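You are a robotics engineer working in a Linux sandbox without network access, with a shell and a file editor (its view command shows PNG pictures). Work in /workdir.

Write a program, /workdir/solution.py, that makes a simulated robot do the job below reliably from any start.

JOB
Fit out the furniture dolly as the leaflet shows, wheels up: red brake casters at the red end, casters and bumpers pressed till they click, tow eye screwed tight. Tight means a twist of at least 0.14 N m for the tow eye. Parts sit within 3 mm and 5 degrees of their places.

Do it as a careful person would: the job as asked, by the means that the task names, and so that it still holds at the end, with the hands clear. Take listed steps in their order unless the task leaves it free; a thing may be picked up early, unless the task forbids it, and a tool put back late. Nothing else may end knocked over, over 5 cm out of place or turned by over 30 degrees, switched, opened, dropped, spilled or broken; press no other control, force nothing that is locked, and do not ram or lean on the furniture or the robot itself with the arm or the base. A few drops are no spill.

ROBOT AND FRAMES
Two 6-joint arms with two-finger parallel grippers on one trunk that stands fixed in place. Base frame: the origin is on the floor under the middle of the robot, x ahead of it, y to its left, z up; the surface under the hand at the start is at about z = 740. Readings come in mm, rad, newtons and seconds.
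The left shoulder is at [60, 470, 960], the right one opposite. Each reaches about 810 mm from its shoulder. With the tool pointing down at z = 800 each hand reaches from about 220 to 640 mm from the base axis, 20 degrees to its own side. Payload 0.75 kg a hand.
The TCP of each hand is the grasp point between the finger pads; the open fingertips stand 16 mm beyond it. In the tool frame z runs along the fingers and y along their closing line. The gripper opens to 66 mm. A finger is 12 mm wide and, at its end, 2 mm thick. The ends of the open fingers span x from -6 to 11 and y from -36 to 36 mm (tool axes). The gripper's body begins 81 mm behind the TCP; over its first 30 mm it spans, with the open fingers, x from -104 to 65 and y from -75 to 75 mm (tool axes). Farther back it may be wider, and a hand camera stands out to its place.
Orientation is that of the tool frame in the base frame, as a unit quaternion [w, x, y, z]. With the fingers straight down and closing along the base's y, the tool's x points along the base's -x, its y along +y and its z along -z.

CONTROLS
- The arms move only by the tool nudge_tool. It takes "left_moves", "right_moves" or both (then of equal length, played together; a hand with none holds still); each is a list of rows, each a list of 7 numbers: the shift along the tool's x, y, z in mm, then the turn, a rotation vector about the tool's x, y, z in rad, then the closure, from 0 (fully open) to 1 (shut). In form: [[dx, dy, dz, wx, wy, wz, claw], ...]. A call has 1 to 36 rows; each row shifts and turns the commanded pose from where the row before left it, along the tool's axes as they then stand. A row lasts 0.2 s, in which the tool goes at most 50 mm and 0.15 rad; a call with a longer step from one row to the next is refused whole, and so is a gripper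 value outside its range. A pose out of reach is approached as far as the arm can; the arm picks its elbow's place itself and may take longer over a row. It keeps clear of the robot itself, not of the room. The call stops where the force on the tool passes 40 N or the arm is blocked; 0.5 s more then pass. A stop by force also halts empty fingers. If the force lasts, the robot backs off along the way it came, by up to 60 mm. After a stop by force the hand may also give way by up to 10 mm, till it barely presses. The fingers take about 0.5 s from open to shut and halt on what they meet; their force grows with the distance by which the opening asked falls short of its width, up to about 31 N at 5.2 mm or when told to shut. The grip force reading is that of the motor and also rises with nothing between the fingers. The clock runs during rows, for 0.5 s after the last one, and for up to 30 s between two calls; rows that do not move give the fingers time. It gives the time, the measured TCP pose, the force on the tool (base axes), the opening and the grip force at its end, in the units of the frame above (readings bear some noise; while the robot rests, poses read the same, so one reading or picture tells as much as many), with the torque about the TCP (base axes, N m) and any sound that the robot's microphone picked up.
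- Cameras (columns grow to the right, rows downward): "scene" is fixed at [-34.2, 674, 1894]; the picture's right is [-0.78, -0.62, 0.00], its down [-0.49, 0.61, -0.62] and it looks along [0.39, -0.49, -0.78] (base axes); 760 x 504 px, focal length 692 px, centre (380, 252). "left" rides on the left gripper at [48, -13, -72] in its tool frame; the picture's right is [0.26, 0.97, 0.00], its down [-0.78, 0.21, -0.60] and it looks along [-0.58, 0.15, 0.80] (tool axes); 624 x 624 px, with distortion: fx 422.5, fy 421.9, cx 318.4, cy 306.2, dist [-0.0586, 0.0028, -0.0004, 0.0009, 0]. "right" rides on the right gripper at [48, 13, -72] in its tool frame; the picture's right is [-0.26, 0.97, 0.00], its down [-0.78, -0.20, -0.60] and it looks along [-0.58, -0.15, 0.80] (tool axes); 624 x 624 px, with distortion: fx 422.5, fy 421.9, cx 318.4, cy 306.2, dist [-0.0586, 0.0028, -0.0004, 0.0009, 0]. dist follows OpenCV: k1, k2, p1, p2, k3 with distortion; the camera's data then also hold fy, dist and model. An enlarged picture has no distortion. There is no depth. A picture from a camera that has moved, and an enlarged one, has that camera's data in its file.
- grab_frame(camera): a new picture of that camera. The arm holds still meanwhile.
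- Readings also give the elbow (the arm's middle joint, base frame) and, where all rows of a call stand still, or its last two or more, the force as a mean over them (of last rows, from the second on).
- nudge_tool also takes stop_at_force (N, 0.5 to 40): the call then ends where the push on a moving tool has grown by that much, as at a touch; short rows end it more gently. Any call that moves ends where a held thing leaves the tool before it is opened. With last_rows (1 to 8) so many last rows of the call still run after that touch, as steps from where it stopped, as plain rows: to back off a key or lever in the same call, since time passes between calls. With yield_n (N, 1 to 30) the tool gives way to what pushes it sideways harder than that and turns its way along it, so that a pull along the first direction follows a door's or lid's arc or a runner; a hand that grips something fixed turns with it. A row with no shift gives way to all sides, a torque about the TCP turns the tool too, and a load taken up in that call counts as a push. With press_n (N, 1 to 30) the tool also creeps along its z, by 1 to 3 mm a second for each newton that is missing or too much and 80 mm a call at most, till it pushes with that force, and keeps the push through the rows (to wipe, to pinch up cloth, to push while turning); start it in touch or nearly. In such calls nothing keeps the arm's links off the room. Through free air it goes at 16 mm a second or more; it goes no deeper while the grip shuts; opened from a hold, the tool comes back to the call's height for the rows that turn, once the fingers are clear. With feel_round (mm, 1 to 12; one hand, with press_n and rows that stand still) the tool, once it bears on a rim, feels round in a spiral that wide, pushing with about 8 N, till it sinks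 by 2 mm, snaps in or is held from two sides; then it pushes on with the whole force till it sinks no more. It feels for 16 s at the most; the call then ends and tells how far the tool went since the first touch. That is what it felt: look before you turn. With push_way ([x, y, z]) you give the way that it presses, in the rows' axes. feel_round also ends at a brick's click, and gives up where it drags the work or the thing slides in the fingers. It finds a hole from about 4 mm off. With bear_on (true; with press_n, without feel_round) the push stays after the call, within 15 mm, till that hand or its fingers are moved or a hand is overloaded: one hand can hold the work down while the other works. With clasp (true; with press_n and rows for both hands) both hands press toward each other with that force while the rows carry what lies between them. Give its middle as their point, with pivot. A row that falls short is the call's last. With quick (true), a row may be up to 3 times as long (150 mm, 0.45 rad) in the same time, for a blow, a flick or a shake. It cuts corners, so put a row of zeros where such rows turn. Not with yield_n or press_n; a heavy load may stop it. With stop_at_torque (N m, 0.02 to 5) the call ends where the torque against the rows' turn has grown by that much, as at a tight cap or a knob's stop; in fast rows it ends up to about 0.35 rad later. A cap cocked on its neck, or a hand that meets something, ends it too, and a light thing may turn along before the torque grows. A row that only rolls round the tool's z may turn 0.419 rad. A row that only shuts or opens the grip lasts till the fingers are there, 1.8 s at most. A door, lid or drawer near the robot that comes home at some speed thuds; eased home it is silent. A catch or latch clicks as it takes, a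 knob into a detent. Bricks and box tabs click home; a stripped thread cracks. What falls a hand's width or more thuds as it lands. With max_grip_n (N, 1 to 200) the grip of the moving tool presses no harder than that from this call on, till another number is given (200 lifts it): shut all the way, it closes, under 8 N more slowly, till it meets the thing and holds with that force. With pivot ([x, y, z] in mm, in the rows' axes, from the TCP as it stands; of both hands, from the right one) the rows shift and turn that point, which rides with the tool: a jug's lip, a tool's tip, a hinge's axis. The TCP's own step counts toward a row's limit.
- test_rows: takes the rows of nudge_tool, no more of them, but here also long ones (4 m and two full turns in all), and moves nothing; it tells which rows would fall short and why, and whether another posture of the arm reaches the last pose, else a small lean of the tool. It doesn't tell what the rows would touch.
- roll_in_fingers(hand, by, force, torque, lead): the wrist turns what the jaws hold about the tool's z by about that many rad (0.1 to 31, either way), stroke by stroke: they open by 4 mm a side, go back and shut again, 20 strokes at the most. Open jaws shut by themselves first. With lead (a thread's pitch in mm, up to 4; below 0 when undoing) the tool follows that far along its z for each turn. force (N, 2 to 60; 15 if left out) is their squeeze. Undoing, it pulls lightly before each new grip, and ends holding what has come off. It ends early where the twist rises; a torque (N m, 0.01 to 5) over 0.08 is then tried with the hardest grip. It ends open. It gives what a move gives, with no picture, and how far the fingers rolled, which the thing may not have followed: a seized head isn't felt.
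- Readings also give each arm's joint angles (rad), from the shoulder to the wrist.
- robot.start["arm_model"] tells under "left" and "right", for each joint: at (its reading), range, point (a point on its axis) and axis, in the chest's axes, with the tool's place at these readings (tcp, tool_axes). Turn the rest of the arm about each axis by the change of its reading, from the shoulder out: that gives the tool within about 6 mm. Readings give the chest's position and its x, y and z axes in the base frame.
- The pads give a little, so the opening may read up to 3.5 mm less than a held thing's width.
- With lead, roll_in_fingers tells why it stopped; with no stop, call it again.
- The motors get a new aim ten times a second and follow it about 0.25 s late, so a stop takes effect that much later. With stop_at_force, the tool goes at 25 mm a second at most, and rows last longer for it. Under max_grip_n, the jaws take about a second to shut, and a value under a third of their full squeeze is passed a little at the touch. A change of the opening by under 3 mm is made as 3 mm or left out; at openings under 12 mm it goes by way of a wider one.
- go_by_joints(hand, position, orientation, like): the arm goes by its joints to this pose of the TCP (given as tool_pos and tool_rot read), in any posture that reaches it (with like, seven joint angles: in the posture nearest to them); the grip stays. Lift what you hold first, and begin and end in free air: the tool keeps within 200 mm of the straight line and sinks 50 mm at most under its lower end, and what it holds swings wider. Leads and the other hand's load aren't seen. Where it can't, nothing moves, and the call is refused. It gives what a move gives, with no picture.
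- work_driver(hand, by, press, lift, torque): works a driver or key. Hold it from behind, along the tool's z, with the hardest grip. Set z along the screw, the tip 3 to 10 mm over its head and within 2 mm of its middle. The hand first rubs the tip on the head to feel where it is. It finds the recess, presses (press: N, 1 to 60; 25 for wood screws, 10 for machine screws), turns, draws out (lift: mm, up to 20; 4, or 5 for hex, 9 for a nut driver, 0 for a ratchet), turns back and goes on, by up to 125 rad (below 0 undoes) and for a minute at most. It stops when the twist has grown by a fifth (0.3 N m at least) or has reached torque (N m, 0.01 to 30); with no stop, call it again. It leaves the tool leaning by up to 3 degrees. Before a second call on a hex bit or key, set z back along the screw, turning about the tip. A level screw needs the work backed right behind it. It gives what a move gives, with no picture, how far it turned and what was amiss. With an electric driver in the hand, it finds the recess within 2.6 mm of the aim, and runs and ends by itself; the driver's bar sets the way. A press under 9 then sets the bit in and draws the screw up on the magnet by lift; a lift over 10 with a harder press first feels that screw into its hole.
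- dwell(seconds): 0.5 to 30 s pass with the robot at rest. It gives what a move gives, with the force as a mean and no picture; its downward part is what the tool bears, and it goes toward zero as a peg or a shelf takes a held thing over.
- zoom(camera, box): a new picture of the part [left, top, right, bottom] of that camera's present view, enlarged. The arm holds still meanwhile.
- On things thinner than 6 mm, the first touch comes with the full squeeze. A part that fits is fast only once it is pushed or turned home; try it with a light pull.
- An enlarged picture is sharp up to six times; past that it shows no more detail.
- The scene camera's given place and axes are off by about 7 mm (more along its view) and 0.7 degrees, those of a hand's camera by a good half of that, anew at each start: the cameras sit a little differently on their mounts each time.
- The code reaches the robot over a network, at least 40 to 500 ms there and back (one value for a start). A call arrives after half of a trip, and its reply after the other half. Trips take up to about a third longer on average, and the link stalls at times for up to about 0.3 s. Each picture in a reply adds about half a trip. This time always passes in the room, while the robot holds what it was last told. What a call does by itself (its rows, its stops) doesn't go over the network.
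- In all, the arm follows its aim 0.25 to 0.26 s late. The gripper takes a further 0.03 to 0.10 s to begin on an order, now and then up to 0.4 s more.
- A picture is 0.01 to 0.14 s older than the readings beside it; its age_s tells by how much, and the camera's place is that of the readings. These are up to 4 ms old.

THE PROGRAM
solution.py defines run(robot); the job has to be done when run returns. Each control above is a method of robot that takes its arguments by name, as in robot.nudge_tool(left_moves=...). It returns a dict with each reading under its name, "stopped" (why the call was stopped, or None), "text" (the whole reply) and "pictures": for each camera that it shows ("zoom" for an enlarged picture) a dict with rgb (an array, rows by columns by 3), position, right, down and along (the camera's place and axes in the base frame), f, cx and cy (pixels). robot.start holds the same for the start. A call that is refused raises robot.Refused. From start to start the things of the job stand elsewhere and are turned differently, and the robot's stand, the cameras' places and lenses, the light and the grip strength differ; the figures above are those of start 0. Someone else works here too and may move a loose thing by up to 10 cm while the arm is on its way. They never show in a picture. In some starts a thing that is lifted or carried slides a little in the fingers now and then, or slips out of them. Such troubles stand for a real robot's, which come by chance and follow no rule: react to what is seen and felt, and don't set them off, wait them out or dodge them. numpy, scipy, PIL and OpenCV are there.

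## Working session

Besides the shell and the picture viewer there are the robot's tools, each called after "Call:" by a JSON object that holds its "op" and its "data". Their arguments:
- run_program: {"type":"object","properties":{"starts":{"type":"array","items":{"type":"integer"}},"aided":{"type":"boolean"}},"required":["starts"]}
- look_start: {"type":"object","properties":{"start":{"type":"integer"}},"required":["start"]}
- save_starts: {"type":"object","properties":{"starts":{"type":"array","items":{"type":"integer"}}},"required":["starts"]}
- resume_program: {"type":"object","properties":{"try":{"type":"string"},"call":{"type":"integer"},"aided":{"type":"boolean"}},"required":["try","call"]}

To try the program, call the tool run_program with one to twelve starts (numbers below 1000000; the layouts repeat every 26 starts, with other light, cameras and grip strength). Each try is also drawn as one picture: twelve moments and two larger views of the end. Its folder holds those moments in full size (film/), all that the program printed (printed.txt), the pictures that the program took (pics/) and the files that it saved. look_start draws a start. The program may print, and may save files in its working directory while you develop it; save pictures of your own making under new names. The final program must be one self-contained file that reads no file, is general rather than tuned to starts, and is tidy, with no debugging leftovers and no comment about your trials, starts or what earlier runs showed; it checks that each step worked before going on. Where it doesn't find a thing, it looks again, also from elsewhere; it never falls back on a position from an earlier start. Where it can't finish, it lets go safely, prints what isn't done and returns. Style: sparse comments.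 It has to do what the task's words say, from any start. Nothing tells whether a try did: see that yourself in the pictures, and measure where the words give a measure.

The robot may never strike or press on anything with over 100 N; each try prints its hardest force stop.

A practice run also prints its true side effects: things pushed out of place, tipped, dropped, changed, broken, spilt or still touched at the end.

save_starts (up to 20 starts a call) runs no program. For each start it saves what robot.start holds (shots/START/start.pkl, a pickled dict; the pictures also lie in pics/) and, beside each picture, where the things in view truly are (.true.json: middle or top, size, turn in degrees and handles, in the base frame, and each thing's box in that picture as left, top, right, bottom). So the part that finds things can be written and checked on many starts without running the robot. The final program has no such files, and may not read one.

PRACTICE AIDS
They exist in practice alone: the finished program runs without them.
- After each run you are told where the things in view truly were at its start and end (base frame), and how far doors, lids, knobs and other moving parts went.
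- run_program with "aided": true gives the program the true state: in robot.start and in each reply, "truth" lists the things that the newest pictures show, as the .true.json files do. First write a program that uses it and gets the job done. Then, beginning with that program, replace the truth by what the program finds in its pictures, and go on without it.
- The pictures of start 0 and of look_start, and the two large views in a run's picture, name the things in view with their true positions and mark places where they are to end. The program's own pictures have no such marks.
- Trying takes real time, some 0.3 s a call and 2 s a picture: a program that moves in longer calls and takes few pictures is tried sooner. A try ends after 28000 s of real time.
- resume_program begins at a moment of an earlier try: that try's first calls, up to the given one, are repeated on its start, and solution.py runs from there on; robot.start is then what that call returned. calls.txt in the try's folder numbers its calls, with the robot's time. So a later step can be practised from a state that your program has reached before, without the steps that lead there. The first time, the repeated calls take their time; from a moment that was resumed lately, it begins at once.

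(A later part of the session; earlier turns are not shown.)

```bash
cd /workdir; cat src/j_hands.py
```

```text
# ---------------------------------------------------------------- taking, placing, pressing and screwing

# How far a part enters its seat, and how far its leading end lies below its origin.
ENTRY = {"bumper": PIN_HEIGHT, "bushing": SHANK, "eye": EYE_SHANK, "plain caster": STEM, "brake caster": STEM}
TIP = {**ENTRY, "bumper": 0.0}
HOVER, RISE = 5.0, 6.0                     # how far over its hole a part is lined up, and the run-up above that
DITHER = [(r * math.cos(a * DEG), r * math.sin(a * DEG)) for r, angles in ((0, (0, 0)), (1.6, (0, 180, 90, 270)), (0, (0,)),
                                                                           (3, (30, 210, 90, 270, 150, 330))) for a in angles]
BEARING = 5.8                              # N as read; with less, a hand that stands still is only held by its joints' friction
PRESSES = (11, 17, 22, 27, 32)             # N, one after the other until the part clicks
TIGHT = 0.42                               # N m as read, the joint's friction included
PITCH = 1.25


class Slid(Trouble):
    """The part has moved in the fingers so far that its way has to be planned anew."""


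class Fitter(Looker):
    def grasp(self, thing, goals, mounting):
        body, world = self.body, self.world
        cost, hand, grip = Route(world, thing, goals(), mounting).first()
        arm = self.arms[hand] if np.isfinite(cost) else self.nearer_arm(thing.middle)
        picture = self.overlook(arm, thing.middle, like=(thing.pose @ grip.tool).R)
        self.review(picture)
        self.confirm(picture, thing)
        cost, hand, grip = Route(world, thing, goals(), mounting).first()
        if not np.isfinite(cost):
            raise Trouble(f"the {thing.kind} cannot be reached")
        arm, target = self.arms[hand], thing.pose @ grip.tool
        self.make_room_for(arm)
        wide = Relief(world.heights(thing)).cost(arm, [thing.pose.moved(EZ * 14)], [Grip(grip.tool, OPENING)])[0, 0] < 0.4
        arm.claw = 0.0 if wide else 1 - grip.gape / OPENING
        body.follow({arm: self.way_to(arm, target.moved(EZ * 41)) + [target.moved(EZ * 16)]})
        fit = self.see(body.photo(hand), thing, 9)
        thing.failed.append((hand, target.R))
        unmoved = fit.score > 0.4 and norm(gap(fit.pose, thing.pose) * (1, 1, 1, 30, 30, 30)) < 4.5
        if not good(thing.kind, fit) and not unmoved:
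            body.follow({arm: [arm.tool.moved(EZ * 40)]})
            raise Trouble(f"the {thing.kind} is not between the fingers")
        world.settle(thing, fit.pose)
        target = thing.pose @ grip.tool
        arm.claw = 1 - grip.gape / OPENING
        body.follow({arm: [target.moved(EZ * 10), target]})
        body.trim(arm, target, PINCH, sideways=1.3)
        body.grip(0, arm)
        if abs(arm.opening - grip.width) > 2.6:
            body.grip(grip.gape, arm)
            body.follow({arm: [arm.tool.moved(EZ * 50)]})
            raise Trouble(f"the {thing.kind} was not gripped well")
        self.loads[hand] = thing, grip.slid(grip.tool @ Pose((target.inv() @ arm.tool).p * (1, 0, 1)))
        return arm

    def take(self, thing, goals, mounting):
        arm = self.grasp(thing, goals, mounting)
        self.lift(arm, ENTRY[thing.kind] + 14 if tilt_of(thing.pose.R) < 20 * DEG else 35)
        self.check_load(arm, self.body.photo(arm.name))
        thing.failed.pop()

    def lift(self, arm, height):
        """Raise a held part. In the frame a little is tried first, and one that sticks there is let go."""
        start, thing = arm.tool, self.carried(arm.name)
        if self.world.on_frame(self.held_pose(arm).p):
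            self.body.follow({arm: [start.moved(EZ * 15)]})
            if arm.tool.p[2] < start.p[2] + 6:
                self.let_go(arm, start @ self.loads[arm.name][1].tool.inv())
                raise Trouble(f"the {thing.kind} sticks")
        thing.clicks = 0
        self.body.follow({arm: [start.moved(EZ * height)]})

    def let_go(self, arm, pose):
        thing, grip = self.loads.pop(arm.name)
        self.body.grip(grip.gape, arm)
        self.world.settle(thing, pose)
        self.body.follow({arm: [arm.tool.moved(EZ * 30 - arm.tool.R[:, 2] * 18)]})

    def hold_at(self, arm, pose):
        """The tool's pose that has the held part at this pose. An upright eye is held plumb, to be turned."""
        thing, grip = self.loads[arm.name]
        tool = pose @ grip.tool
        if thing.kind == "eye" and np.isfinite(grip.mount_cost) and tilt_of(pose.R) < DEG:
            return tool.turned(swing(tool.R[:, 2], -EZ), pose @ (-EZ * EYE_SHANK))
        return tool

    def held_pose(self, arm):
        return arm.tool @ self.loads[arm.name][1].tool.inv()

    def height_over(self, arm, goal):
        return self.held_pose(arm).p[2] - goal.p[2]

    def lower(self, arm, goal, height, force=0.0, rise=0.0):
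        """Lead the held part to a height over its goal, first up by `rise`, and push; gives the height that it got to."""
        start = self.height_over(arm, goal) + rise
        steps = np.linspace(start, height, 2 + int(abs(start - height) / 5))
        path = [arm.solve(self.hold_at(arm, goal.moved(EZ * step))) for step in ([start, *steps] if rise else steps[1:])]
        return self.push_along(arm, goal, path, force)

    def push_along(self, arm, goal, path, force):
        stopped = self.body.play({arm: arm.rows(path, force, self.held_pose(arm).p) + arm.still(2)})
        if stopped and (force < PRESSES[0] or "left the tool" in stopped):
            raise (Trouble if "left the tool" in stopped else Lost)(stopped)
        return self.height_over(arm, goal)

    def stir(self, arm, goal):
        """Push lightly while the waist and the wrist lead the part's tip round a small circle."""
        tip = self.held_pose(arm) @ (-EZ * TIP[self.carried(arm.name).kind])
        steer = np.linalg.pinv(arm.jacobian(arm.q, tip)[:2] * (1, 0, 0, 1, 1, 0))
        circle = [2.2 * vec(math.cos(angle), math.sin(angle)) for angle in np.arange(12) * math.pi / 6]
        return self.push_along(arm, goal, [arm.q + steer @ shift for shift in [*circle, vec(0, 0)]], 2)

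    def wriggle(self, arm, goal):
        """Turn the held part a little about its axis, where it is; gives the goal turned likewise."""
        thing, grip = self.loads[arm.name]
        held, angles = self.held_pose(arm), vec(-1.25, 1.25, -1, 1, -0.5, 0.5) * TWIST * DEG
        poses = [goal.moved(EZ * 12).turned(turn(EZ * angle)) for angle in angles]
        cost = Relief(self.world.heights(thing)).cost(arm, poses, [grip.narrowed()], 0)[:, 0]
        if not np.isfinite(cost.min()):
            return goal
        spins = turns(EZ, np.linspace(0, angles[(cost + 1 / np.abs(angles)).argmin()], 9)[1:])
        self.push_along(arm, goal, [arm.solve(self.hold_at(arm, held.turned(R))) for R in spins], 1.5)
        return goal.turned(spins[-1])

    def feel_down(self, arm, goal, height, gently=False):
        """Lower the held part a little at a time, until it is at a height or rests on something; gives its height."""
        at, stalls, force = self.height_over(arm, goal), 0, 0.0
        while at > height + 1 and stalls < (1 if gently else 2) and force < 7 and not (gently and arm.force[2] > 1.5 * BEARING):
            step = min(arm.stride, at - height + 1)
            before, at = at, self.lower(arm, goal, at - step, force)
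            stalls, force = (0, 0.0) if before - at > 0.4 * step else (stalls + (arm.force[2] > BEARING), force + 1.5)
        return at

    def peck(self, arm, goal, rim, depth):
        self.lower(arm, goal, rim - 1 - arm.stride, rise=RISE)
        return self.feel_down(arm, goal, rim - depth)

    def sight(self, arm, hole, doubt=0.3):
        """Look at the held part and its hole; tells whether the frame or block with the hole is seen."""
        picture = self.body.photo(arm.name)
        if hole.block:
            fit = self.see(picture, hole.block, 8)
            seen = fit.score > 0.35
            self.world.settle(hole.block, fit.pose if seen else hole.block.pose)
        else:
            seen = self.check_frame(picture, doubt)
        if self.check_load(arm, picture):
            raise Slid
        return seen

    def approach(self, arm, hole, height):
        """Stop on the way to a hole where the held part hides the least of what tells its place, and look."""
        thing, grip = self.loads[arm.name]
        picture, relief = self.body.develop(arm.name, self.body.first_pictures[arm.name]), Relief(self.world.heights(thing))
        shape, base = SHAPES[hole.block.kind if hole.block else "frame"], hole.carrier

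        def blur(pose):
            tool = self.hold_at(arm, pose)
            points = pose @ part_points(thing.kind)
            if (points[:, 2] < relief.levels[1][2][0][cells_of(points)]).any():
                return np.inf
            picture.pose = tool @ arm.mount()
            edges = Edges(picture, shape, base, [(SHAPES[thing.kind], pose)])
            pixels, slopes = pixel_slopes(picture, edges, base)
            information = slopes.T @ (slopes * (edges.weight * picture.shows(pixels))[:, None])
            cov = np.linalg.inv(information + np.linalg.inv(about(spread(4, 0.5), base.p - picture.pose.p)))
            return math.sqrt(np.trace(about(cov, hole.pose.p - base.p)[:2, :2])) + 0.1 * relief.cost(arm, [pose], [grip], 0)[0, 0]

        places = [hole.pose.moved((x, y, height + 28)) for x, y in itertools.product((0, -35, 35), repeat=2)]
        self.travel(arm, self.hold_at(arm, min(places, key=blur)))
        if not self.sight(arm, hole, 1.5):
            raise Lost("the place for a part is not where it was")
        self.body.follow({arm: [self.hold_at(arm, hole.pose.moved(EZ * rise)) for rise in (height + 22, height + 2)]})

    def line_up(self, arm, hole, height, offset):
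        """Bring the held part over its hole by sight, and rehearse the way down; gives the goal aimed at."""
        for _ in range(3):
            self.sight(arm, hole)
            goal = hole.pose.moved((*offset, 0))
            want = self.hold_at(arm, goal.moved(EZ * height))
            if not np.isfinite(arm.strain(want.R, want.p)):
                raise Slid
            miss = gap(want, arm.tool)
            for _ in range(2):
                self.lower(arm, goal, height, rise=RISE)
                arm.rested_freely()
            if norm(miss[:2]) < 4 and norm(miss[3:]) < 4 * DEG:
                break
        return goal

    def enter(self, arm, goal):
        """Start the held part into its hole, unless it is in already; gives the goal as it is felt then."""
        kind, hole, held = self.carried(arm.name).kind, Hole(self.world, goal), self.held_pose(arm)
        rim, depth = ENTRY[kind], {"bushing": 3.2, "eye": 4}.get(kind, ENTRY[kind] - 7)
        if norm((held.p - goal.p)[:2]) < 8 and held.p[2] < goal.p[2] + rim - depth:
            return flat(*held.p[:2], held.yaw, goal.p[2])
        self.approach(arm, hole, rim + HOVER)
        for offset in DITHER:
            goal = self.line_up(arm, hole, rim + HOVER, offset)
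            height = self.peck(arm, goal, rim, depth + 3)
            # Stirring would swing the smaller parts in the fingers.
            if height > rim - depth and kind not in ("bushing", "eye"):
                self.stir(arm, goal)
                height = self.feel_down(arm, goal, rim - depth - 3)
            if height < rim - depth:
                return goal.moved((self.held_pose(arm).p - goal.p) * (1, 1, 0))
            self.body.follow({arm: [self.hold_at(arm, goal.moved(EZ * (rim + HOVER + 4)))]})
        raise Trouble(f"the {kind} does not go into its hole")

    def ease_down(self, arm, goal):
        """Set a bushing straight by sight, and twist it where it binds, for a push would wedge it; gives the goal as it is then."""
        for _ in range(5):
            self.check_load(arm, self.body.photo(arm.name))
            held, height = self.held_pose(arm), self.height_over(arm, goal)
            goal = flat(*(held @ (-EZ * min(height + 3, SHANK)))[:2], held.yaw, goal.p[2])
            if tilt_of(held.R) > 3 * DEG:
                self.lower(arm, goal, height)
            if self.feel_down(arm, goal, 2, gently=True) < 6:
                break
            goal = self.wriggle(arm, goal)
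            if self.feel_down(arm, goal, 2) < 6:
                break
        return goal

    def stand_in(self, arm, goal):
        """Leave the held part standing in a hole; tells whether it was felt to go all the way down."""
        goal = self.enter(arm, goal)
        if self.carried(arm.name).kind == "bushing":
            goal = self.ease_down(arm, goal)
        else:
            self.feel_down(arm, goal, 2)
        height = self.height_over(arm, goal)
        self.let_go(arm, goal.moved(EZ * height * (height > 6)))
        return height < 6

    def set_down(self, arm, pose):
        thing = self.carried(arm.name)
        if not self.world.in_hole(thing, pose):
            self.travel(arm, self.hold_at(arm, pose.moved(EZ * 14)))
            if self.check_load(arm, self.body.photo(arm.name)):
                raise Slid
            self.body.trim(arm, self.hold_at(arm, pose.moved(EZ * 10)), sideways=3, upright=4)
            self.feel_down(arm, pose, -3, gently=True)
            self.let_go(arm, pose)
        else:
            self.stand_in(arm, pose)

    def sits(self, arm, thing, seat):
        """How far above its seat a part is seen to sit; None if it is not there, or not straight."""
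        picture = self.body.photo(arm.name)
        self.check_frame(picture)
        pose = Pose(self.body.frame @ seat.point, turn(EZ * thing.pose.yaw))
        fits = [self.see(picture, thing, 3, pose.moved(EZ * rise), spread((0.7, 0.7, 4), 1.5, 6)) for rise in (0, 8, 16)]
        fit = max(fits, key=lambda fit: fit.score)
        if fit.score > GOOD_SCORE.get(thing.kind, 0.6) - 0.1 and tilt_of(fit.pose.R) < 6 * DEG and norm((fit.pose.p - pose.p)[:2]) < 3.5:
            return fit.pose.p[2] - pose.p[2]

    def drop_in(self, arm, goal, seat):
        thing = self.carried(arm.name)
        felt, height = self.stand_in(arm, goal), self.sits(arm, thing, seat)
        return felt if height is None else height < 3

    def press_home(self, arm, goal, seat):
        thing, clicks = self.carried(arm.name), self.body.clicks
        goal = self.enter(arm, goal)
        height = self.lower(arm, goal, min(self.height_over(arm, goal), 1), 4)
        for force in PRESSES:
            if self.body.clicks > clicks or height < -7:
                break
            height = self.lower(arm, goal, max(height - 2, 0) if height > 3 else height - 0.5, force)
        self.let_go(arm, goal)
        thing.clicks = max(thing.clicks + self.body.clicks - clicks, 0)
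        height = self.sits(arm, thing, seat)
        return thing.clicks > 0 and (height is None or height < 5)

    def start_eye(self, arm, goal):
        """Put the eye's tip into the insert and turn it till the thread takes; gives the goal as it is then."""
        hole, above = Hole(self.world, goal), EYE_SHANK + HOVER
        self.approach(arm, hole, above)
        # A touch on the rail beside the insert tells the height that the eye must sink below.
        along = self.body.frame.R[:, 0]
        goal = self.line_up(arm, hole, above, along[:2] * math.copysign(12, along @ (arm.shoulder - goal.p)))
        rim = self.peck(arm, goal, EYE_SHANK, 9)
        for offset in DITHER:
            self.body.follow({arm: [self.hold_at(arm, pose.moved(EZ * (rim + HOVER + 4))) for pose in (goal, hole.pose)]})
            goal = self.line_up(arm, hole, rim + HOVER, offset)
            self.peck(arm, goal, rim, 5)
            for _ in range(2):
                height = self.push_along(arm, goal, arm.rolled(2.75), 2)
            goal = flat(*goal.p[:2], self.held_pose(arm).yaw, goal.p[2])
            if height < rim - 2.8:
                return goal
        raise Trouble("the eye does not go into the insert")

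    def screw_in(self, arm, goal, seat):
        body, thing = self.body, self.carried(arm.name)
        goal = min(spun(goal, 5), key=lambda pose: abs(arm.solve(self.hold_at(arm, pose))[5] * arm.signs[5] + 2.7))
        goal = self.start_eye(arm, goal)
        del self.loads[arm.name]
        body.grip(52, arm)
        self.world.settle(thing, goal.moved(EZ * 7))
        body.follow({arm: [arm.tool.moved(EZ * 14)]})
        return self.tighten(arm, thing, seat)

    def screw_on(self, thing, seat):
        arm = self.nearer_arm(thing.pose.p)
        self.make_room_for(arm)
        self.travel(arm, Pose(thing.pose.p + EZ * 55, downward(heading(thing.pose.p - arm.shoulder))), 58)
        return self.tighten(arm, thing, seat)

    def see_eye_in(self, arm, thing, seat):
        """Find how the eye stands in the insert; gives its height, or None if it does not stand there."""
        picture = self.body.photo(arm.name)
        if not self.check_frame(picture):
            raise Lost("the frame is not where it was")
        axis = self.body.frame @ seat.point
        guesses = [pose for rise in (0, 3.5, 7) for pose in spun(Pose(axis + EZ * rise), 8, 180)]
        fit = find_eye(picture, guesses, 1.5, self.world.scene(thing), spread((0.7, 0.7, 2.5), 1.5, 5))
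        if good("eye", fit) and norm((fit.pose.p - axis)[:2]) < 3.5:
            self.world.settle(thing, flat(*axis[:2], fit.pose.yaw, fit.pose.p[2]))
            return fit.pose.p[2] - axis[2]

    def tighten(self, arm, thing, seat):
        body, height, sure = self.body, 7.0, False
        for _ in range(24):
            height = height if sure else self.see_eye_in(arm, thing, seat)
            if height is None:
                break
            # The fingers close across the ring, the wrist as far back as it goes.
            axis = body.frame @ seat.point
            holds = [Pose(axis + EZ * (height + 34.5), downward(thing.pose.yaw + k * math.pi)) for k in range(2)]
            hold = min(holds, key=lambda pose: abs(arm.solve(pose)[5] * arm.signs[5] + 1.55))
            body.follow({arm: [hold]})
            body.trim(arm, hold, sideways=1.5, upright=2.5, tries=3)
            body.grip(0, arm)
            start, sure = arm.roll, 2.5 < arm.opening < 10
            tight = sure and self.wind(arm, min(start + math.pi, 3.0), 2.0 * (height > 6))
            body.grip(52, arm)
            height = max(height - (arm.roll - start) * PITCH / (2 * math.pi), 0)
            self.world.settle(thing, flat(*axis[:2], arm.tool.yaw if sure else thing.pose.yaw, axis[2] + height))
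            if tight:
                body.follow({arm: [arm.tool.moved(EZ * 20)]})
                height, sure = self.see_eye_in(arm, thing, seat), False
                if height is None or height < 2.5:
                    body.follow({arm: [arm.tool.moved(EZ * 30)]})
                    return True
        self.last_seen = thing.middle
        self.world.things.remove(thing)
        raise Trouble("the eye does not come tight")

    def wind(self, arm, end, sink):
        """Roll the wrist on to an angle; tells whether the eye came tight before that."""
        while arm.roll < end - 0.25:
            if not self.body.play({arm: arm.rows(arm.rolled(end - arm.roll, sink)) + arm.still(1)}, stop_at_torque=0.1):
                break
            for _ in range(30):
                self.body.play({arm: arm.twist(0.022) + arm.still(1)})
                if arm.torque[2] > TIGHT:
                    self.body.play({arm: arm.twist(-0.035) + arm.still(1)})
                    return True
                if arm.roll > 3.02:
                    break
        return False

    def hand_over(self, giver, pose, taken):
        body, taker = self.body, self.arms[OTHER[giver.name]]
        thing, given = self.loads[giver.name]
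        self.make_room_for(giver)
        self.travel(giver, self.hold_at(giver, pose))
        if self.check_load(giver, body.photo(giver.name)):
            raise Slid
        target = self.held_pose(giver) @ taken.tool
        way = target.R[:, 2]
        self.travel(taker, target.moved(-way * 95 + EY * SIDE[taker.name] * 40), OPENING)
        seen = self.held_pose(giver)
        for back, play in ((55, 14), (18, 7)):
            body.follow({taker: [(seen @ taken.tool).moved(-way * back)]})
            picture = body.photo(taker.name)
            fit = locate(picture, SHAPES[thing.kind], [seen], spread(play / 2, 3), play * 3.5, backdrop=None)
            if fit.score < 0.35:
                body.follow({taker: [target.moved(-way * 95)]})
                raise Trouble(f"the {thing.kind} is not seen in the other hand")
            seen, taker.claw = fit.pose, 1 - taken.gape / OPENING
        target = seen @ taken.tool
        body.follow({taker: [target]})
        body.trim(taker, target, PINCH, sideways=1.3)
        body.grip(0, taker)
        leaving = giver if abs(taker.opening - taken.width) < 3.5 else taker
        if leaving is giver:
            self.loads = {taker.name: (thing, taken)}
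        body.grip((given if leaving is giver else taken).gape, leaving)
        back = leaving.tool.moved(-leaving.tool.R[:, 2] * 70)
        body.follow({leaving: [back, back.moved(EY * SIDE[leaving.name] * 50 + EZ * 20)]})
        self.send(WAIT, [leaving.name])
        if leaving is taker:
            raise Trouble(f"the {thing.kind} was not gripped well")
        self.check_load(taker, body.photo(taker.name))

    def slide_frame(self, shift):
        body, arms = self.body, list(self.arms.values())
        self.make_room_for(arms[0])
        for arm in arms:
            tool = shift.grips[arm.name].tool
            self.travel(arm, (body.frame @ tool).moved(EZ * 40), OPENING)
            if not self.check_frame(body.photo(arm.name), 1.5) or norm(body.frame.p - shift.path[0].p) > 9:
                raise Lost("the frame is not where it was")
            frame = body.frame
            body.follow({arm: [(frame @ tool).moved(EZ * 20)]})
            body.trim(arm, (frame @ tool).moved(EZ * 18), PINCH, sideways=1.2, upright=3)
            body.follow({arm: [frame @ tool]})
            body.trim(arm, frame @ tool, PINCH, sideways=2.5, upright=2.5)
        body.grip(0, *arms)
        if all(abs(arm.opening - 54) < 4 for arm in arms):
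            holds = {arm: shift.path[0].inv() @ arm.tool for arm in arms}
            path = [a.toward(b, share) for a, b in zip(shift.path, shift.path[1:]) for share in (0.25, 0.5, 0.75, 1)]
            body.play({arm: arm.rows([arm.solve(frame @ holds[arm]) for frame in path]) + arm.still(2) for arm in arms})
            ends = {arm: path[-1] @ holds[arm] for arm in arms}
            body.play({arm: arm.rows([arm.solve(ends[arm].moved((ends[arm].p - arm.tool.p) * (1, 1, 0)))]) + arm.still(2) for arm in arms})
            body.play({arm: arm.rows([arm.solve(ends[arm])]) + arm.still(1) for arm in arms})
            body.reset_frame(path[-1].moved(np.mean([arm.tool.p - ends[arm].p for arm in arms], 0)), 7, 3)
        body.grip(OPENING, *arms)
        body.follow({arm: [arm.tool.moved(EZ * 55)] for arm in arms})
        for arm in arms:
            self.see_frame(body.photo(arm.name))
        self.send(WAIT)
```

```bash
cd /workdir; awk '$1>=425 && $1<=500' runs/026_start39/trace.txt | cut -c1-200 | head -70; echo; awk '$1>=518 && $1<=610' runs/026_start92/trace.txt | cut -c1-200 | head -70
```

```text
 425  959     lower to 21.0 f0: rad 1.8 tan -0.3 h 31.1 0.3deg F [-1.4 11.4  5.2] open 25.8
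 426  960     lower to 25.1 f0: rad 1.4 tan -0.3 h 31.1 0.2deg F [-0.9  7.   3.2] open 25.8
 427  962     lower to 25.1 f2: rad 1.8 tan -0.5 h 31.1 0.2deg F [-0.6  3.5  3.5] open 25.8
 428  963     lower to 25.1 f3: rad 1.4 tan -0.7 h 30.5 0.1deg F [0.4 2.  4.6] open 25.8
 429  964     lower to 24.5 f4: rad 1.5 tan -0.4 h 30.4 0.1deg F [0.  2.  4.6] open 25.8
 430  966     lower to 24.4 f6: rad 1.5 tan -0.4 h 30.1 0.3deg F [ 1.9 -8.5  5.1] open 25.8
 432  967     . frame 0.92/421 moved [ 0.2 -0.2 -0.1] 0deg true[-1, 1, 0]/0
 432  967     . bushing 0.79/115 moved [ 0. -0. -0.] 0deg true[-2, 0, 0]/0
 433  970     lower to 33.0 f0: rad 4.4 tan -2.0 h 43.0 0.9deg F [-0.2 -0.2  3.6] open 25.8
 434  973     lower to 33.0 f0: rad 2.1 tan 2.7 h 39.7 0.5deg F [-0.5 -1.9  3.3] open 25.8
 435  973     . frame 0.78/431 moved [-0.1  0.  -0.4] 0deg true[-1, 1, 0]/0
 435  973     . bushing 0.74/108 moved [ 0.2 -0.  -0. ] 0deg true[-3, 0, 0]/0
 436  976     lower to 33.0 f0: rad -1.4 tan 0.7 h 34.1 0.3deg F [-0.6  6.6  3. ] open 25.8
 437  977     lower to 33.0 f0: rad 3.6 tan -1.0 h 37.5 0.8deg F [-0.7  5.4  2.8] open 25.8
 438  980     lower to 21.0 f0: rad 2.6 tan -0.5 h 31.3 0.4deg F [-1.   4.7  4.1] open 25.8
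 439  980     lower to 25.3 f0: rad 2.7 tan -0.5 h 31.2 0.5deg F [-1.   4.9  4.5] open 25.8
 440  982     lower to 25.2 f2: rad 2.7 tan -0.5 h 31.2 0.5deg F [-0.9  4.7  5. ] open 25.8
 441  982     lower to 25.2 f3: rad 2.7 tan -0.5 h 31.1 0.4deg F [-2.4  4.6  6.2] open 25.8
 442  983     lower to 25.1 f4: rad 2.7 tan -0.5 h 31.0 0.4deg F [-0.9  5.2  5.4] open 25.8
 443  984     lower to 25.0 f6: rad 2.8 tan -0.6 h 31.0 0.4deg F [-0.7  5.6  5.2] open 25.8
 445  986     . frame 0.88/430 moved [-0.6  1.7 -1.6] 0deg true[0, -1, 2]/0
 445  986     . bushing 0.82/122 moved [-0.2  0.1  0. ] 0deg true[-2, -1, 1]/2
 446  989     lower to 33.0 f0: rad 6.9 tan 0.4 h 45.4 1.8deg F [-0.4 -2.7  3.3] open 25.8
 447  991     lower to 33.0 f0: rad 2.1 tan -0.7 h 38.7 0.5deg F [-0.   4.5  3. ] open 25.8
 448  991     . frame 0.78/431 moved [0.1 0.  0.3] 0deg true[-1, 1, 0]/0
 448  991     . bushing 0.69/100 moved [ 0.4 -0.1 -0. ] 0deg true[-2, 0, 0]/1
 448  991     . bushing 0.69/99 moved [ 0.4 -0.1 -0.1] 0deg true[-2, 0, 0]/1
 448  991     . bushing 0.69/99 moved [-2.7  0.5 -1.3] 35deg true[-2, 0, 0]/1
 449  995     lower to 33.0 f0: rad -0.9 tan 2.2 h 34.5 0.3deg F [-1.1  9.1  3. ] open 25.8
 450  997     lower to 33.0 f0: rad 2.7 tan -1.9 h 37.7 0.7deg F [-1.4 10.3  2.8] open 25.8
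 451  999     lower to 21.0 f0: rad 0.8 tan 0.6 h 32.4 0.6deg F [-1.  -1.9  3.5] open 25.8
 452 1000     lower to 26.4 f0: rad 0.9 tan 0.6 h 33.4 0.2deg F [-0.4  4.4  1.1] open 25.8
 453 1002     lower to 27.4 f2: rad 0.7 tan -0.5 h 33.0 0.2deg F [-0.6  7.   1.9] open 25.8
 454 1003     lower to 27.0 f3: rad 0.5 tan -0.6 h 31.6 0.2deg F [-0.9  9.9  2.8] open 25.8
 455 1005     lower to 25.6 f4: rad -0.0 tan -1.3 h 30.6 0.4deg F [-0.8 10.2  4. ] open 25.8
 456 1006     lower to 24.6 f6: rad 0.1 tan -1.3 h 30.6 0.4deg F [-0.3 10.5  4.8] open 25.8
 458 1007     . frame 0.86/406 moved [-0.2 -0.1  0.3] 0deg true[-1, 1, 0]/0
 458 1007     . bushing 0.77/109 moved [-0.2  0.   0. ] 0deg true[-2, 0, 0]/1
 459 1010     lower to 33.0 f0: rad 2.7 tan -1.8 h 42.7 0.4deg F [0.1 0.5 3. ] open 25.8
 460 1013     lower to 33.0 f0: rad 0.6 tan 0.6 h 36.5 0.4deg F [-0.8  7.7  3.5] open 25.8
 461 1013     . frame 0.76/454 moved [ 0.2 -0.3  0. ] 0deg true[-1, 1, 0]/0
 461 1013     . bushing 0.68/101 moved [-1.1  0.   0.1] 0deg true[-1, 0, -1]/1
 461 1013     . bushing 0.69/103 moved [-1.2  0.   0.1] 0deg true[-1, 0, -1]/1
 461 1013     . bushing 0.67/100 moved [-4.4  0.6 -1.3] 35deg true[-1, 0, -1]/1
 462 1016     lower to 33.0 f0: rad 2.8 tan 0.3 h 37.1 0.4deg F [-1.   2.6  2.7] open 25.8
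 463 1018     lower to 33.0 f0: rad 1.0 tan -0.0 h 36.1 0.5deg F [ 0.2 -1.1  3.2] open 25.8
 464 1020     lower to 21.0 f0: rad -0.1 tan -1.9 h 32.6 0.3deg F [-0.3  8.4  3.7] open 25.8
 465 1022     lower to 26.6 f0: rad -0.1 tan -1.6 h 32.6 0.2deg F [-0.8 -1.6  1.8] open 25.8
 466 1023     lower to 26.6 f2: rad -0.8 tan -1.3 h 31.4 0.2deg F [-0.5 -1.2  4.1] open 25.8
 467 1025     lower to 25.4 f3: rad -0.8 tan -1.3 h 31.3 0.2deg F [-0.5 -5.4  4.4] open 25.8
 468 1026     lower to 25.3 f4: rad -1.0 tan -1.4 h 31.2 0.4deg F [ 0.3 -5.8  4.9] open 25.8
 469 1028     lower to 25.2 f6: rad -1.6 tan -1.2 h 30.4 0.7deg F [ 0.5 -8.5  5.5] open 25.8
 471 1029     . frame 0.87/413 moved [-0.3 -0.  -0. ] 0deg true[-1, 1, 0]/0
 471 1029     . bushing 0.75/107 moved [ 0.8 -0.  -0. ] 1deg true[-2, 0, 0]/1
 472 1032     lower to 33.0 f0: rad -0.3 tan -2.5 h 40.2 0.3deg F [-0.   2.6  2.7] open 25.8
 473 1034     lower to 33.0 f0: rad 0.4 tan -0.4 h 38.5 0.3deg F [-2.1 11.2  3.3] open 25.8
 474 1034     . frame 0.78/435 moved [ 0.  -0.3 -0.2] 0deg true[-1, 1, 0]/0
 474 1034     . bushing 0.72/106 moved [-1.  -0.1  0.1] 1deg true[-1, 0, -1]/0
 474 1034     . bushing 0.74/109 moved [-1.1 -0.   0.1] 0deg true[-1, 0, -1]/0
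 475 1037     lower to 33.0 f0: rad 1.2 tan -0.2 h 37.0 0.4deg F [-1.1  8.1  2.9] open 25.8
 476 1039     lower to 33.0 f0: rad 0.6 tan 0.2 h 35.2 0.3deg F [-0.3 -2.7  3. ] open 25.8
 477 1042     lower to 21.0 f0: rad 0.9 tan 0.5 h 32.0 0.3deg F [-2.8 12.9  5.5] open 25.8
 478 1043     lower to 26.0 f0: rad 0.2 tan 0.8 h 32.3 0.0deg F [-1.3 11.6  1.7] open 25.8
 479 1045     lower to 26.3 f2: rad 1.1 tan -0.7 h 31.8 0.3deg F [ 0.3 -0.3  2.6] open 25.8
 480 1046     lower to 25.8 f3: rad 0.0 tan -0.5 h 31.7 0.1deg F [0.1 7.8 4.3] open 25.8
 481 1048     lower to 25.7 f4: rad 0.1 tan -0.5 h 31.0 0.2deg F [0.5 1.9 5.1] open 25.8
 482 1049     lower to 25.0 f6: rad -0.7 tan -0.5 h 31.0 0.2deg F [1.1 0.5 4.7] open 25.8
 484 1050     . frame 0.86/406 moved [-0.5  0.1 -0.1] 0deg true[0, 1, 0]/0
 484 1050     . bushing 0.75/105 moved [ 1.   0.  -0.1] 1deg true[-2, 0, 0]/1
 485 1053     lower to 33.0 f0: rad 1.2 tan -0.4 h 40.8 0.2deg F [-1.1 -0.5  3. ] open 25.8

 518 1186    lower to 23.0 f0: rad 0.8 tan -0.9 h 25.5 0.4deg F [0.4 1.2 3.3] open 25.3
 519 1187    lower to 19.5 f0: rad 1.0 tan -1.0 h 21.6 0.4deg F [-0.1  0.1  3.1] open 25.3
 520 1188    lower to 15.6 f0: rad 1.1 tan -0.4 h 18.3 0.3deg F [ 0.1 -2.7  3.2] open 25.3
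 521 1190    lower to 12.3 f0: rad 0.8 tan -0.8 h 14.1 0.3deg F [0.8 0.6 3.4] open 25.3
 522 1191    lower to 8.1 f0: rad 1.1 tan -0.5 h 10.0 0.4deg F [1.4 1.7 3.2] open 25.3
 523 1193    lower to 4.0 f0: rad 0.7 tan -1.3 h 5.0 0.3deg F [-0.   1.6  3. ] open 25.3
 523 1193   enter = (327,114,51|49/0)
 524 1194   lower to 1.0 f4: rad 0.2 tan 0.5 h 1.4 0.4deg F [-0.9 -0.9  7.5] open 25.3
 525 1195   lower to 0.9 f11: rad -0.6 tan 0.7 h 0.8 0.3deg F [-1.6 -4.7 11.8] open 25.3
 526 1197     HEARD snap
 526 1197   lower to 0.3 f17: rad -1.1 tan 1.3 h -0.3 0.4deg F [ 4.2 12.9 17.9] open 25.3
 529 1201    . frame 0.94/222 moved [-0.3  0.1 -0.5] 0deg true[2, 1, 0]/0
 529 1201    . plain caster 0.66/203 moved [0.2 0.4 0. ] 1deg true[1, 0, 0]/0
 529 1201    . plain caster 0.66/208 moved [-0.7 -0.2 -6. ] 2deg true[2, 1, -2]/0
 529 1201    . plain caster 0.46/150 moved [ 0.6  2.3 -5.5] 2deg true[1, -1, -11]/0
 529 1201   sits R plain caster(327,114,51|49/0) seat[-125, 82] = 0.0
 529 1201  press_home = True
 529 1201  === fill plain caster cpu 438
 529 1201   first  = (10.3 right grip-70)
 529 1201  cheapest seat[-125, -82] = (10.3 plain caster(472,-380,15|47/93))
 529 1201  shift_frame seat[-125, -82] 10.3
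 529 1201    first  = (10.3 right grip-70)
 529 1201   cheapest seat[-125, -82] = (10.3 plain caster(472,-380,15|47/93))
 529 1201    first  = (10.3 right grip-70)
 529 1201   cheapest seat[-125, -82] = (10.3 plain caster(472,-380,15|47/93))
 529 1201    first  = (10.4 right grip-70)
 529 1201   cheapest seat[-125, -82] = (10.4 plain caster(472,-380,15|47/93))
 529 1201    first  = (10.8 right grip-90)
 529 1201   cheapest seat[-125, -82] = (10.8 plain caster(472,-380,15|47/93))
 529 1201    first  = (10.3 right grip-70)
 529 1201   cheapest seat[-125, -82] = (10.3 plain caster(472,-380,15|47/93))
 529 1201    first  = (10.6 right grip-70)
 529 1201   cheapest seat[-125, -82] = (10.6 plain caster(472,-380,15|47/93))
 529 1201    first  = (11.1 right grip-90)
 529 1201   cheapest seat[-125, -82] = (11.1 plain caster(472,-380,15|47/93))
 529 1201    first  = (10.4 right grip-70)
 529 1201   cheapest seat[-125, -82] = (10.4 plain caster(472,-380,15|47/93))
 529 1201    first  = (10.3 right grip-70)
 529 1201   cheapest seat[-125, -82] = (10.3 plain caster(472,-380,15|47/93))
 529 1201    first  = (10.9 right grip-70)
 529 1201   cheapest seat[-125, -82] = (10.9 plain caster(472,-380,15|47/93))
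 529 1201  shift_frame = False
 529 1201  take plain caster(472,-380,15|47/93) True
 529 1201   grasp plain caster(472,-380,15|47/93) True
 529 1201    first  = (10.3 right grip-70)
 531 1220    . caster block 0.99/247 moved [-0.2  2.   0.6] 0deg true[2, 0, 0]/0
 531 1220    . brake caster 0.81/105 moved [0.1 1.6 0.5] 1deg true[1, -3, 0]/0
 531 1220    . brake caster 0.74/165 moved [-0.3 -0.4  1.5] 2deg true[2, 1, -1]/0
 531 1220    . plain caster 0.42/93 moved [-3.3 -8.2  1.2] 13deg true[3, 4, 0]/93
 531 1220    . plain caster 0.42/94 moved [-0.7  2.1 -0.6] 4deg true[1, -5, 2]/93
 531 1220    . plain caster 0.41/93 moved [-1.7 -8.1  0.1] 14deg true[4, 8, 1]/93
 531 1220   !! Trouble grasp the plain caster is not where it was
 531 1220  empty_hands 
 531 1220   come_up 
 533 1235  === fill plain caster cpu 462
 535 1238  . caster block 1.00/195 moved [ 0.1  0.5 -0.2] 0deg 
 535 1238  . tray 0.96/136 moved [1.5 6.  3.1] 0deg true[2, 0, 6]/0
 535 1238  . brake caster 0.85/89 moved [-0.1 -1.7  0.1] 2deg true[1, -2, 0]/0
 535 1238  . brake caster 0.74/113 moved [ 0.3  0.7 -0.3] 1deg true[2, 0, 0]/0
 535 1238  . plain caster 0.59/83 moved [-0.7  0.2  0.1] 2deg true[4, 4, 0]/93
 535 1238  . plain caster 0.48/68 moved [-0.   0.6  0.2] 1deg true[3, 8, 0]/93
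 535 1238  . plain caster 0.28/3 moved [ 1.4 -1.4 -2.2] 2deg true[-392, -228, 47]/0
 535 1238  . plain caster 0.66/7 moved [-0.  -0.1 -0.6] 2deg true[-395, -228, 45]/0
 535 1238  scene_views 
 540 1256  scene_views = 
 540 1256  . plain caster 0.58/69 moved [-1.  -1.  -0.2] 1deg true[4, 5, 0]/93
 540 1256  . plain caster 0.56/69 moved [-0.9 -1.3 -0.3] 2deg true[4, 10, 1]/93
 540 1256  . plain caster 0.19/18 moved [11.3 -4.   0.4] 3deg true[-402, -226, 44]/0
 540 1256  . plain caster 0.11/10 moved [ 5.3 -1.5  0.3] 1deg true[-400, -227, 45]/0
 540 1256  . plain caster 0.21/17 moved [-0.3 -2.  -1. ] 4deg true[-203, -226, 47]/0
```

```bash
cd /workdir; awk '$1>=380 && $1<=424' runs/026_start39/trace.txt | grep -v " \. \|first\|cheapest" | cut -c1-160 | head -40; echo ...; awk '$1>=495 && $1<=545' runs/026_start39/trace.txt | grep -v " \. \|first\|cheapest" | cut -c1-160 | head -50; grep -n "def rows" -B2 -A40 src/d_arm.py
```

```text
 380  889     lower to 33.0 f0: rad 0.7 tan 0.1 h 36.4 0.2deg F [ 0.  -0.4  3.5] open 25.8
 381  891     lower to 33.0 f0: rad 1.1 tan -0.0 h 33.2 0.3deg F [-0.1 -0.5  3.5] open 25.8
 382  892     lower to 21.0 f0: rad -0.4 tan 1.6 h 31.2 0.2deg F [-2.6  2.9  3.5] open 25.8
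 383  894     lower to 25.2 f0: rad 0.3 tan 1.3 h 31.1 0.2deg F [-0.7  7.3  1.8] open 25.8
 384  895     lower to 25.1 f2: rad -0.2 tan -0.1 h 31.1 0.1deg F [-1.2 12.8  2.9] open 25.8
 385  897     lower to 25.1 f3: rad -0.5 tan -1.0 h 30.0 0.5deg F [-0.9 13.2  3.4] open 25.8
 386  898     lower to 24.0 f4: rad -0.3 tan -1.0 h 29.7 0.4deg F [ 1.  -6.6  6.1] open 25.8
 387  899     lower to 23.7 f6: rad -0.1 tan -1.1 h 29.5 0.3deg F [  2.4 -14.5   5.3] open 25.8
 390  904     lower to 33.0 f0: rad 4.1 tan -1.2 h 43.8 1.3deg F [-0.2 -2.3  3.1] open 25.8
 391  906     lower to 33.0 f0: rad 1.4 tan -0.4 h 37.7 0.3deg F [-1.2  3.3  3.1] open 25.8
 392  908     lower to 21.0 f0: rad 1.3 tan 0.1 h 31.6 0.2deg F [-1.3  4.2  4.5] open 25.8
 393  910     lower to 25.6 f0: rad 1.5 tan 0.2 h 31.6 0.3deg F [-0.2  5.7  2.3] open 25.8
 394  911     lower to 25.6 f2: rad 1.6 tan 0.2 h 31.4 0.3deg F [ 0.2 -2.1  4. ] open 25.8
 395  913     lower to 25.4 f3: rad 1.1 tan 0.2 h 30.6 0.2deg F [-0.7  5.4  5. ] open 25.8
 396  914     lower to 24.6 f4: rad 1.1 tan 0.1 h 30.6 0.2deg F [-1.5  5.1  5.1] open 25.8
 397  915     lower to 24.6 f6: rad 1.1 tan 0.1 h 30.6 0.2deg F [-1.4  5.4  5.9] open 25.8
 400  920     lower to 33.0 f0: rad 4.6 tan -0.6 h 43.2 0.8deg F [-0.5  0.1  3.5] open 25.8
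 401  922     lower to 33.0 f0: rad 2.5 tan 0.3 h 39.7 0.9deg F [-0.1 -2.4  3.6] open 25.8
 402  924     lower to 21.0 f0: rad 4.9 tan -0.8 h 31.6 0.9deg F [-0.8  1.6  3.4] open 25.8
 403  925     lower to 25.6 f0: rad 4.9 tan -0.7 h 31.4 0.9deg F [-1.5  4.7  4.8] open 25.8
 404  926     lower to 25.4 f2: rad 4.7 tan -0.6 h 31.2 1.0deg F [-0.8  2.6  4.4] open 25.8
 405  927     lower to 25.2 f3: rad 4.7 tan -0.6 h 31.1 1.0deg F [-0.9  3.5  5.1] open 25.8
 406  928     lower to 25.1 f4: rad 4.6 tan -0.6 h 31.1 0.9deg F [-0.8  4.   4.6] open 25.8
 407  929     lower to 25.1 f6: rad 4.6 tan -0.5 h 31.1 0.9deg F [-0.9  3.6  6.4] open 25.8
 410  934     lower to 33.0 f0: rad 5.3 tan -0.6 h 42.1 1.1deg F [-1.1  4.3  3.1] open 25.8
 411  936     lower to 33.0 f0: rad 3.5 tan 0.2 h 40.1 0.7deg F [-0.8  3.9  3.1] open 25.8
 413  939     lower to 33.0 f0: rad 1.5 tan 0.0 h 36.7 0.6deg F [-0.3  3.1  2.7] open 25.8
 414  941     lower to 33.0 f0: rad 5.2 tan -0.4 h 36.1 1.2deg F [-1.3 10.9  2.6] open 25.8
 415  943     lower to 21.0 f0: rad 2.1 tan 0.9 h 31.7 0.5deg F [-0.6  6.9  4.1] open 25.8
 416  944     lower to 25.7 f0: rad 2.7 tan 0.9 h 32.2 0.6deg F [-1.4  7.3  3. ] open 25.8
 417  946     lower to 26.2 f2: rad 1.9 tan 0.4 h 31.4 0.2deg F [-0.5  3.1  2.6] open 25.8
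 418  948     lower to 25.4 f3: rad 2.9 tan 0.3 h 31.2 0.4deg F [-0.7  3.6  5.4] open 25.8
 419  948     lower to 25.2 f4: rad 2.8 tan 0.4 h 31.1 0.4deg F [-0.8  5.7  5.7] open 25.8
 420  949     lower to 25.1 f6: rad 2.8 tan 0.4 h 31.1 0.4deg F [-0.6  4.7  5.5] open 25.8
 423  954     lower to 33.0 f0: rad 5.4 tan 3.1 h 42.0 0.7deg F [-1.4  6.7  3.3] open 25.8
 424  956     lower to 33.0 f0: rad 4.0 tan 0.1 h 40.7 0.8deg F [ 0.4 -0.4  3.5] open 25.8
...
 495 1069     lower to 24.1 f6: rad -1.0 tan -0.4 h 29.4 0.4deg F [  3.1 -13.7   5.3] open 25.8
 496 1070    !! Trouble enter the bushing does not go into its hole
 496 1070  empty_hands 
 496 1070   come_up 
 501 1076   lay_down L
 501 1076    set_down L (279,189,28|-150/0)
 505 1087     trim 2 [-0.9  5.3 -7.1] -> [ 1.2 -0.9 -1.5]
 506 1088     lower to 8.1 f0: rad 0.1 tan -0.5 h 7.9 0.1deg F [ 0.4 -0.4  3.3] open 25.8
 507 1089     lower to 4.5 f0: rad 1.9 tan -0.7 h 4.8 0.1deg F [-5.9  3.7  3.9] open 25.8
 508 1091     lower to 1.4 f0: rad 2.7 tan 0.6 h 2.6 0.6deg F [-1.3  0.6  3.2] open 25.8
 509 1092     lower to -0.8 f0: rad 0.7 tan -0.2 h 0.5 0.1deg F [-6.2  3.2  3.2] open 25.8
 510 1093     lower to -2.9 f0: rad 0.1 tan -0.5 h -1.1 0.0deg F [-6.1  3.4  7.1] open 25.8
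 511 1095     lower to -4.0 f0: rad 0.3 tan -0.4 h -1.1 0.0deg F [-7.6  5.2  9.6] open 25.8
 513 1099  === fill bushing cpu 345
 513 1099  take bushing(279,189,28|-150/0) True
 513 1099   grasp bushing(279,189,28|-150/0) True
 519 1115    trim 0 [ 0.  -0.8  0.3] -> [ 0.  -0.8  0.3]
 520 1116    grip [26.7]
 520 1116   grasp = L
 522 1118  next left = (0.0 goal (267,-74,41|95/0) None)
 522 1118  drop_in L (267,-74,41|95/0) seat[125, 82]
 522 1118   stand_in L (267,-74,41|95/0)
 522 1118    enter L (267,-74,41|95/0)
 522 1118     approach L (267,-74,41|95/0) 33.0
 527 1129     lower to 33.0 f0: rad 0.1 tan 0.7 h 32.9 0.0deg F [ 1.2 -2.8  3.6] open 26.7
 528 1131     lower to 33.0 f0: rad 0.3 tan 0.2 h 34.2 0.2deg F [ 1.  -2.7  3.3] open 26.7
 529 1133     lower to 21.0 f0: rad -0.0 tan 0.1 h 20.4 0.1deg F [-0.1 -0.4  3.2] open 26.7
 529 1133    enter = (267,-74,41|95/0)
 529 1133    ease_down L (267,-74,41|95/0)
 531 1135     lower to 14.1 f0: rad 0.1 tan 0.4 h 12.9 0.1deg F [-4.2 11.2  2.1] open 26.7
 532 1137     lower to 6.9 f0: rad 0.7 tan 0.1 h 7.7 0.1deg F [-5.2 13.   2.9] open 26.7
 533 1138     lower to 1.7 f0: rad 0.4 tan 0.3 h 3.7 0.1deg F [-0.9 -1.7  8.7] open 26.7
 533 1138    ease_down = (268,-74,41|96/0)
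 535 1143   stand_in = True
 536 1143   sits L bushing(268,-74,41|96/0) seat[125, 82] = -0.8
 536 1143  drop_in = True
 536 1143  === fill bushing cpu 347
 536 1143  take bushing(634,170,25|1/1) True
 536 1143   grasp bushing(634,170,25|1/1) True
 541 1153    trim 0 [-1.1  0.1 -0.6] -> [-1.1  0.1 -0.6]
 542 1155    grip [26.9]
 542 1155   grasp = L
 544 1156  next left = (0.0 goal (303,87,41|-145/0) None)
 544 1156  drop_in L (303,87,41|-145/0) seat[125, -82]
 544 1156   stand_in L (303,87,41|-145/0)
 544 1156    enter L (303,87,41|-145/0)
 544 1156     approach L (303,87,41|-145/0) 33.0
131-        return -self.jacobian(self.q, point)[2] * force / 1000 / STIFFNESS
132-
133:    def rows(self, path, force=0.0, point=None):
134-        """Rows that lead the soft joints along a path of readings and then push down."""
135-        aims, at = [self.aim + self.push], self.q
136-        self.run = np.zeros(6)
137-        self.doubt += 0.12 + (np.abs(path[-1] - at).max() / 0.15) ** 2
138-        self.push = self.give(force, point)
139-        for q in path:
140-            step = np.where(np.abs(q - at) > SLACK, q - at, 0)
141-            self.aim = np.where(step != 0, q - np.where(step > 0, LAG_RISING, LAG_FALLING), self.aim)
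142-            self.run = step + self.run * (self.run * step >= 0)
143-            at = at + step
144-            aims.append(self.aim + self.push)
145-        return self.rows_through(aims)
146-
147-    def relaxed(self):
148-        """Rows that take the load off the joints. Of a push a little is kept, so that they do not pull instead."""
149-        before = self.aim + self.push
150-        self.aim, self.push, self.run = self.q - (LAG_RISING + LAG_FALLING) / 2, self.give(5.5 * self.push.any()), np.zeros(6)
151-        return self.rows_through(np.linspace(before, self.aim + self.push, 6))
152-
153:    def rows_through(self, aims):
154-        poses, rows = [self.forward(q) for q in aims], []
155-        for a, b in zip(poses, poses[1:]):
156-            parts = math.ceil(max(norm(b.p - a.p) / 48, norm(rotvec(a.R.T @ b.R)) / 0.145, 1))
157-            for k in range(parts):
158-                step = a.toward(b, k / parts).inv() @ a.toward(b, (k + 1) / parts)
159-                rows.append([*map(float, step.p), *map(float, rotvec(step.R)), float(self.claw)])
160-        return rows
161-
162-    def twist(self, angle):
163-        self.aim[5] += angle * self.signs[5]
164-        return [[0.0] * 5 + [angle, float(self.claw)]]
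165-
166-    @property
167-    def roll(self):
168-        return self.q[5] * self.signs[5]
169-
170-    @property
171-    def stride(self):
172-        """How far the aim may be lowered at a time without pressing hard on what is met."""
173-        return np.clip(3.5 * np.sum(self.jacobian(self.q)[2] ** 2 / STIFFNESS) / 1000, 3, 6)
174-
175-    def rolled(self, angle, sink=0.0):
176-        start = self.solve(self.tool.moved(-EZ * sink)) if sink else self.q
177-        return [start + np.eye(6)[5] * self.signs[5] * part for part in np.linspace(0, angle, 1 + math.ceil(abs(angle) / 0.14))[1:]]
178-
179-    def rested_freely(self):
180-        """After a move through free air the readings tell where the aim lies, but for the scatter of each move."""
181-        lag, trust = self.q - self.aim, self.doubt / (self.doubt + 1)
182-        edge = np.where(self.run > 0, LAG_RISING, LAG_FALLING)
183-        self.aim = self.aim + trust * (lag - np.where(np.abs(self.run) > 3 * SLACK, edge, np.clip(lag, LAG_RISING, LAG_FALLING)))
184-        self.doubt = trust
185-
186-    def still(self, count):
187-        return [[0.0] * 6 + [float(self.claw)]] * count
```

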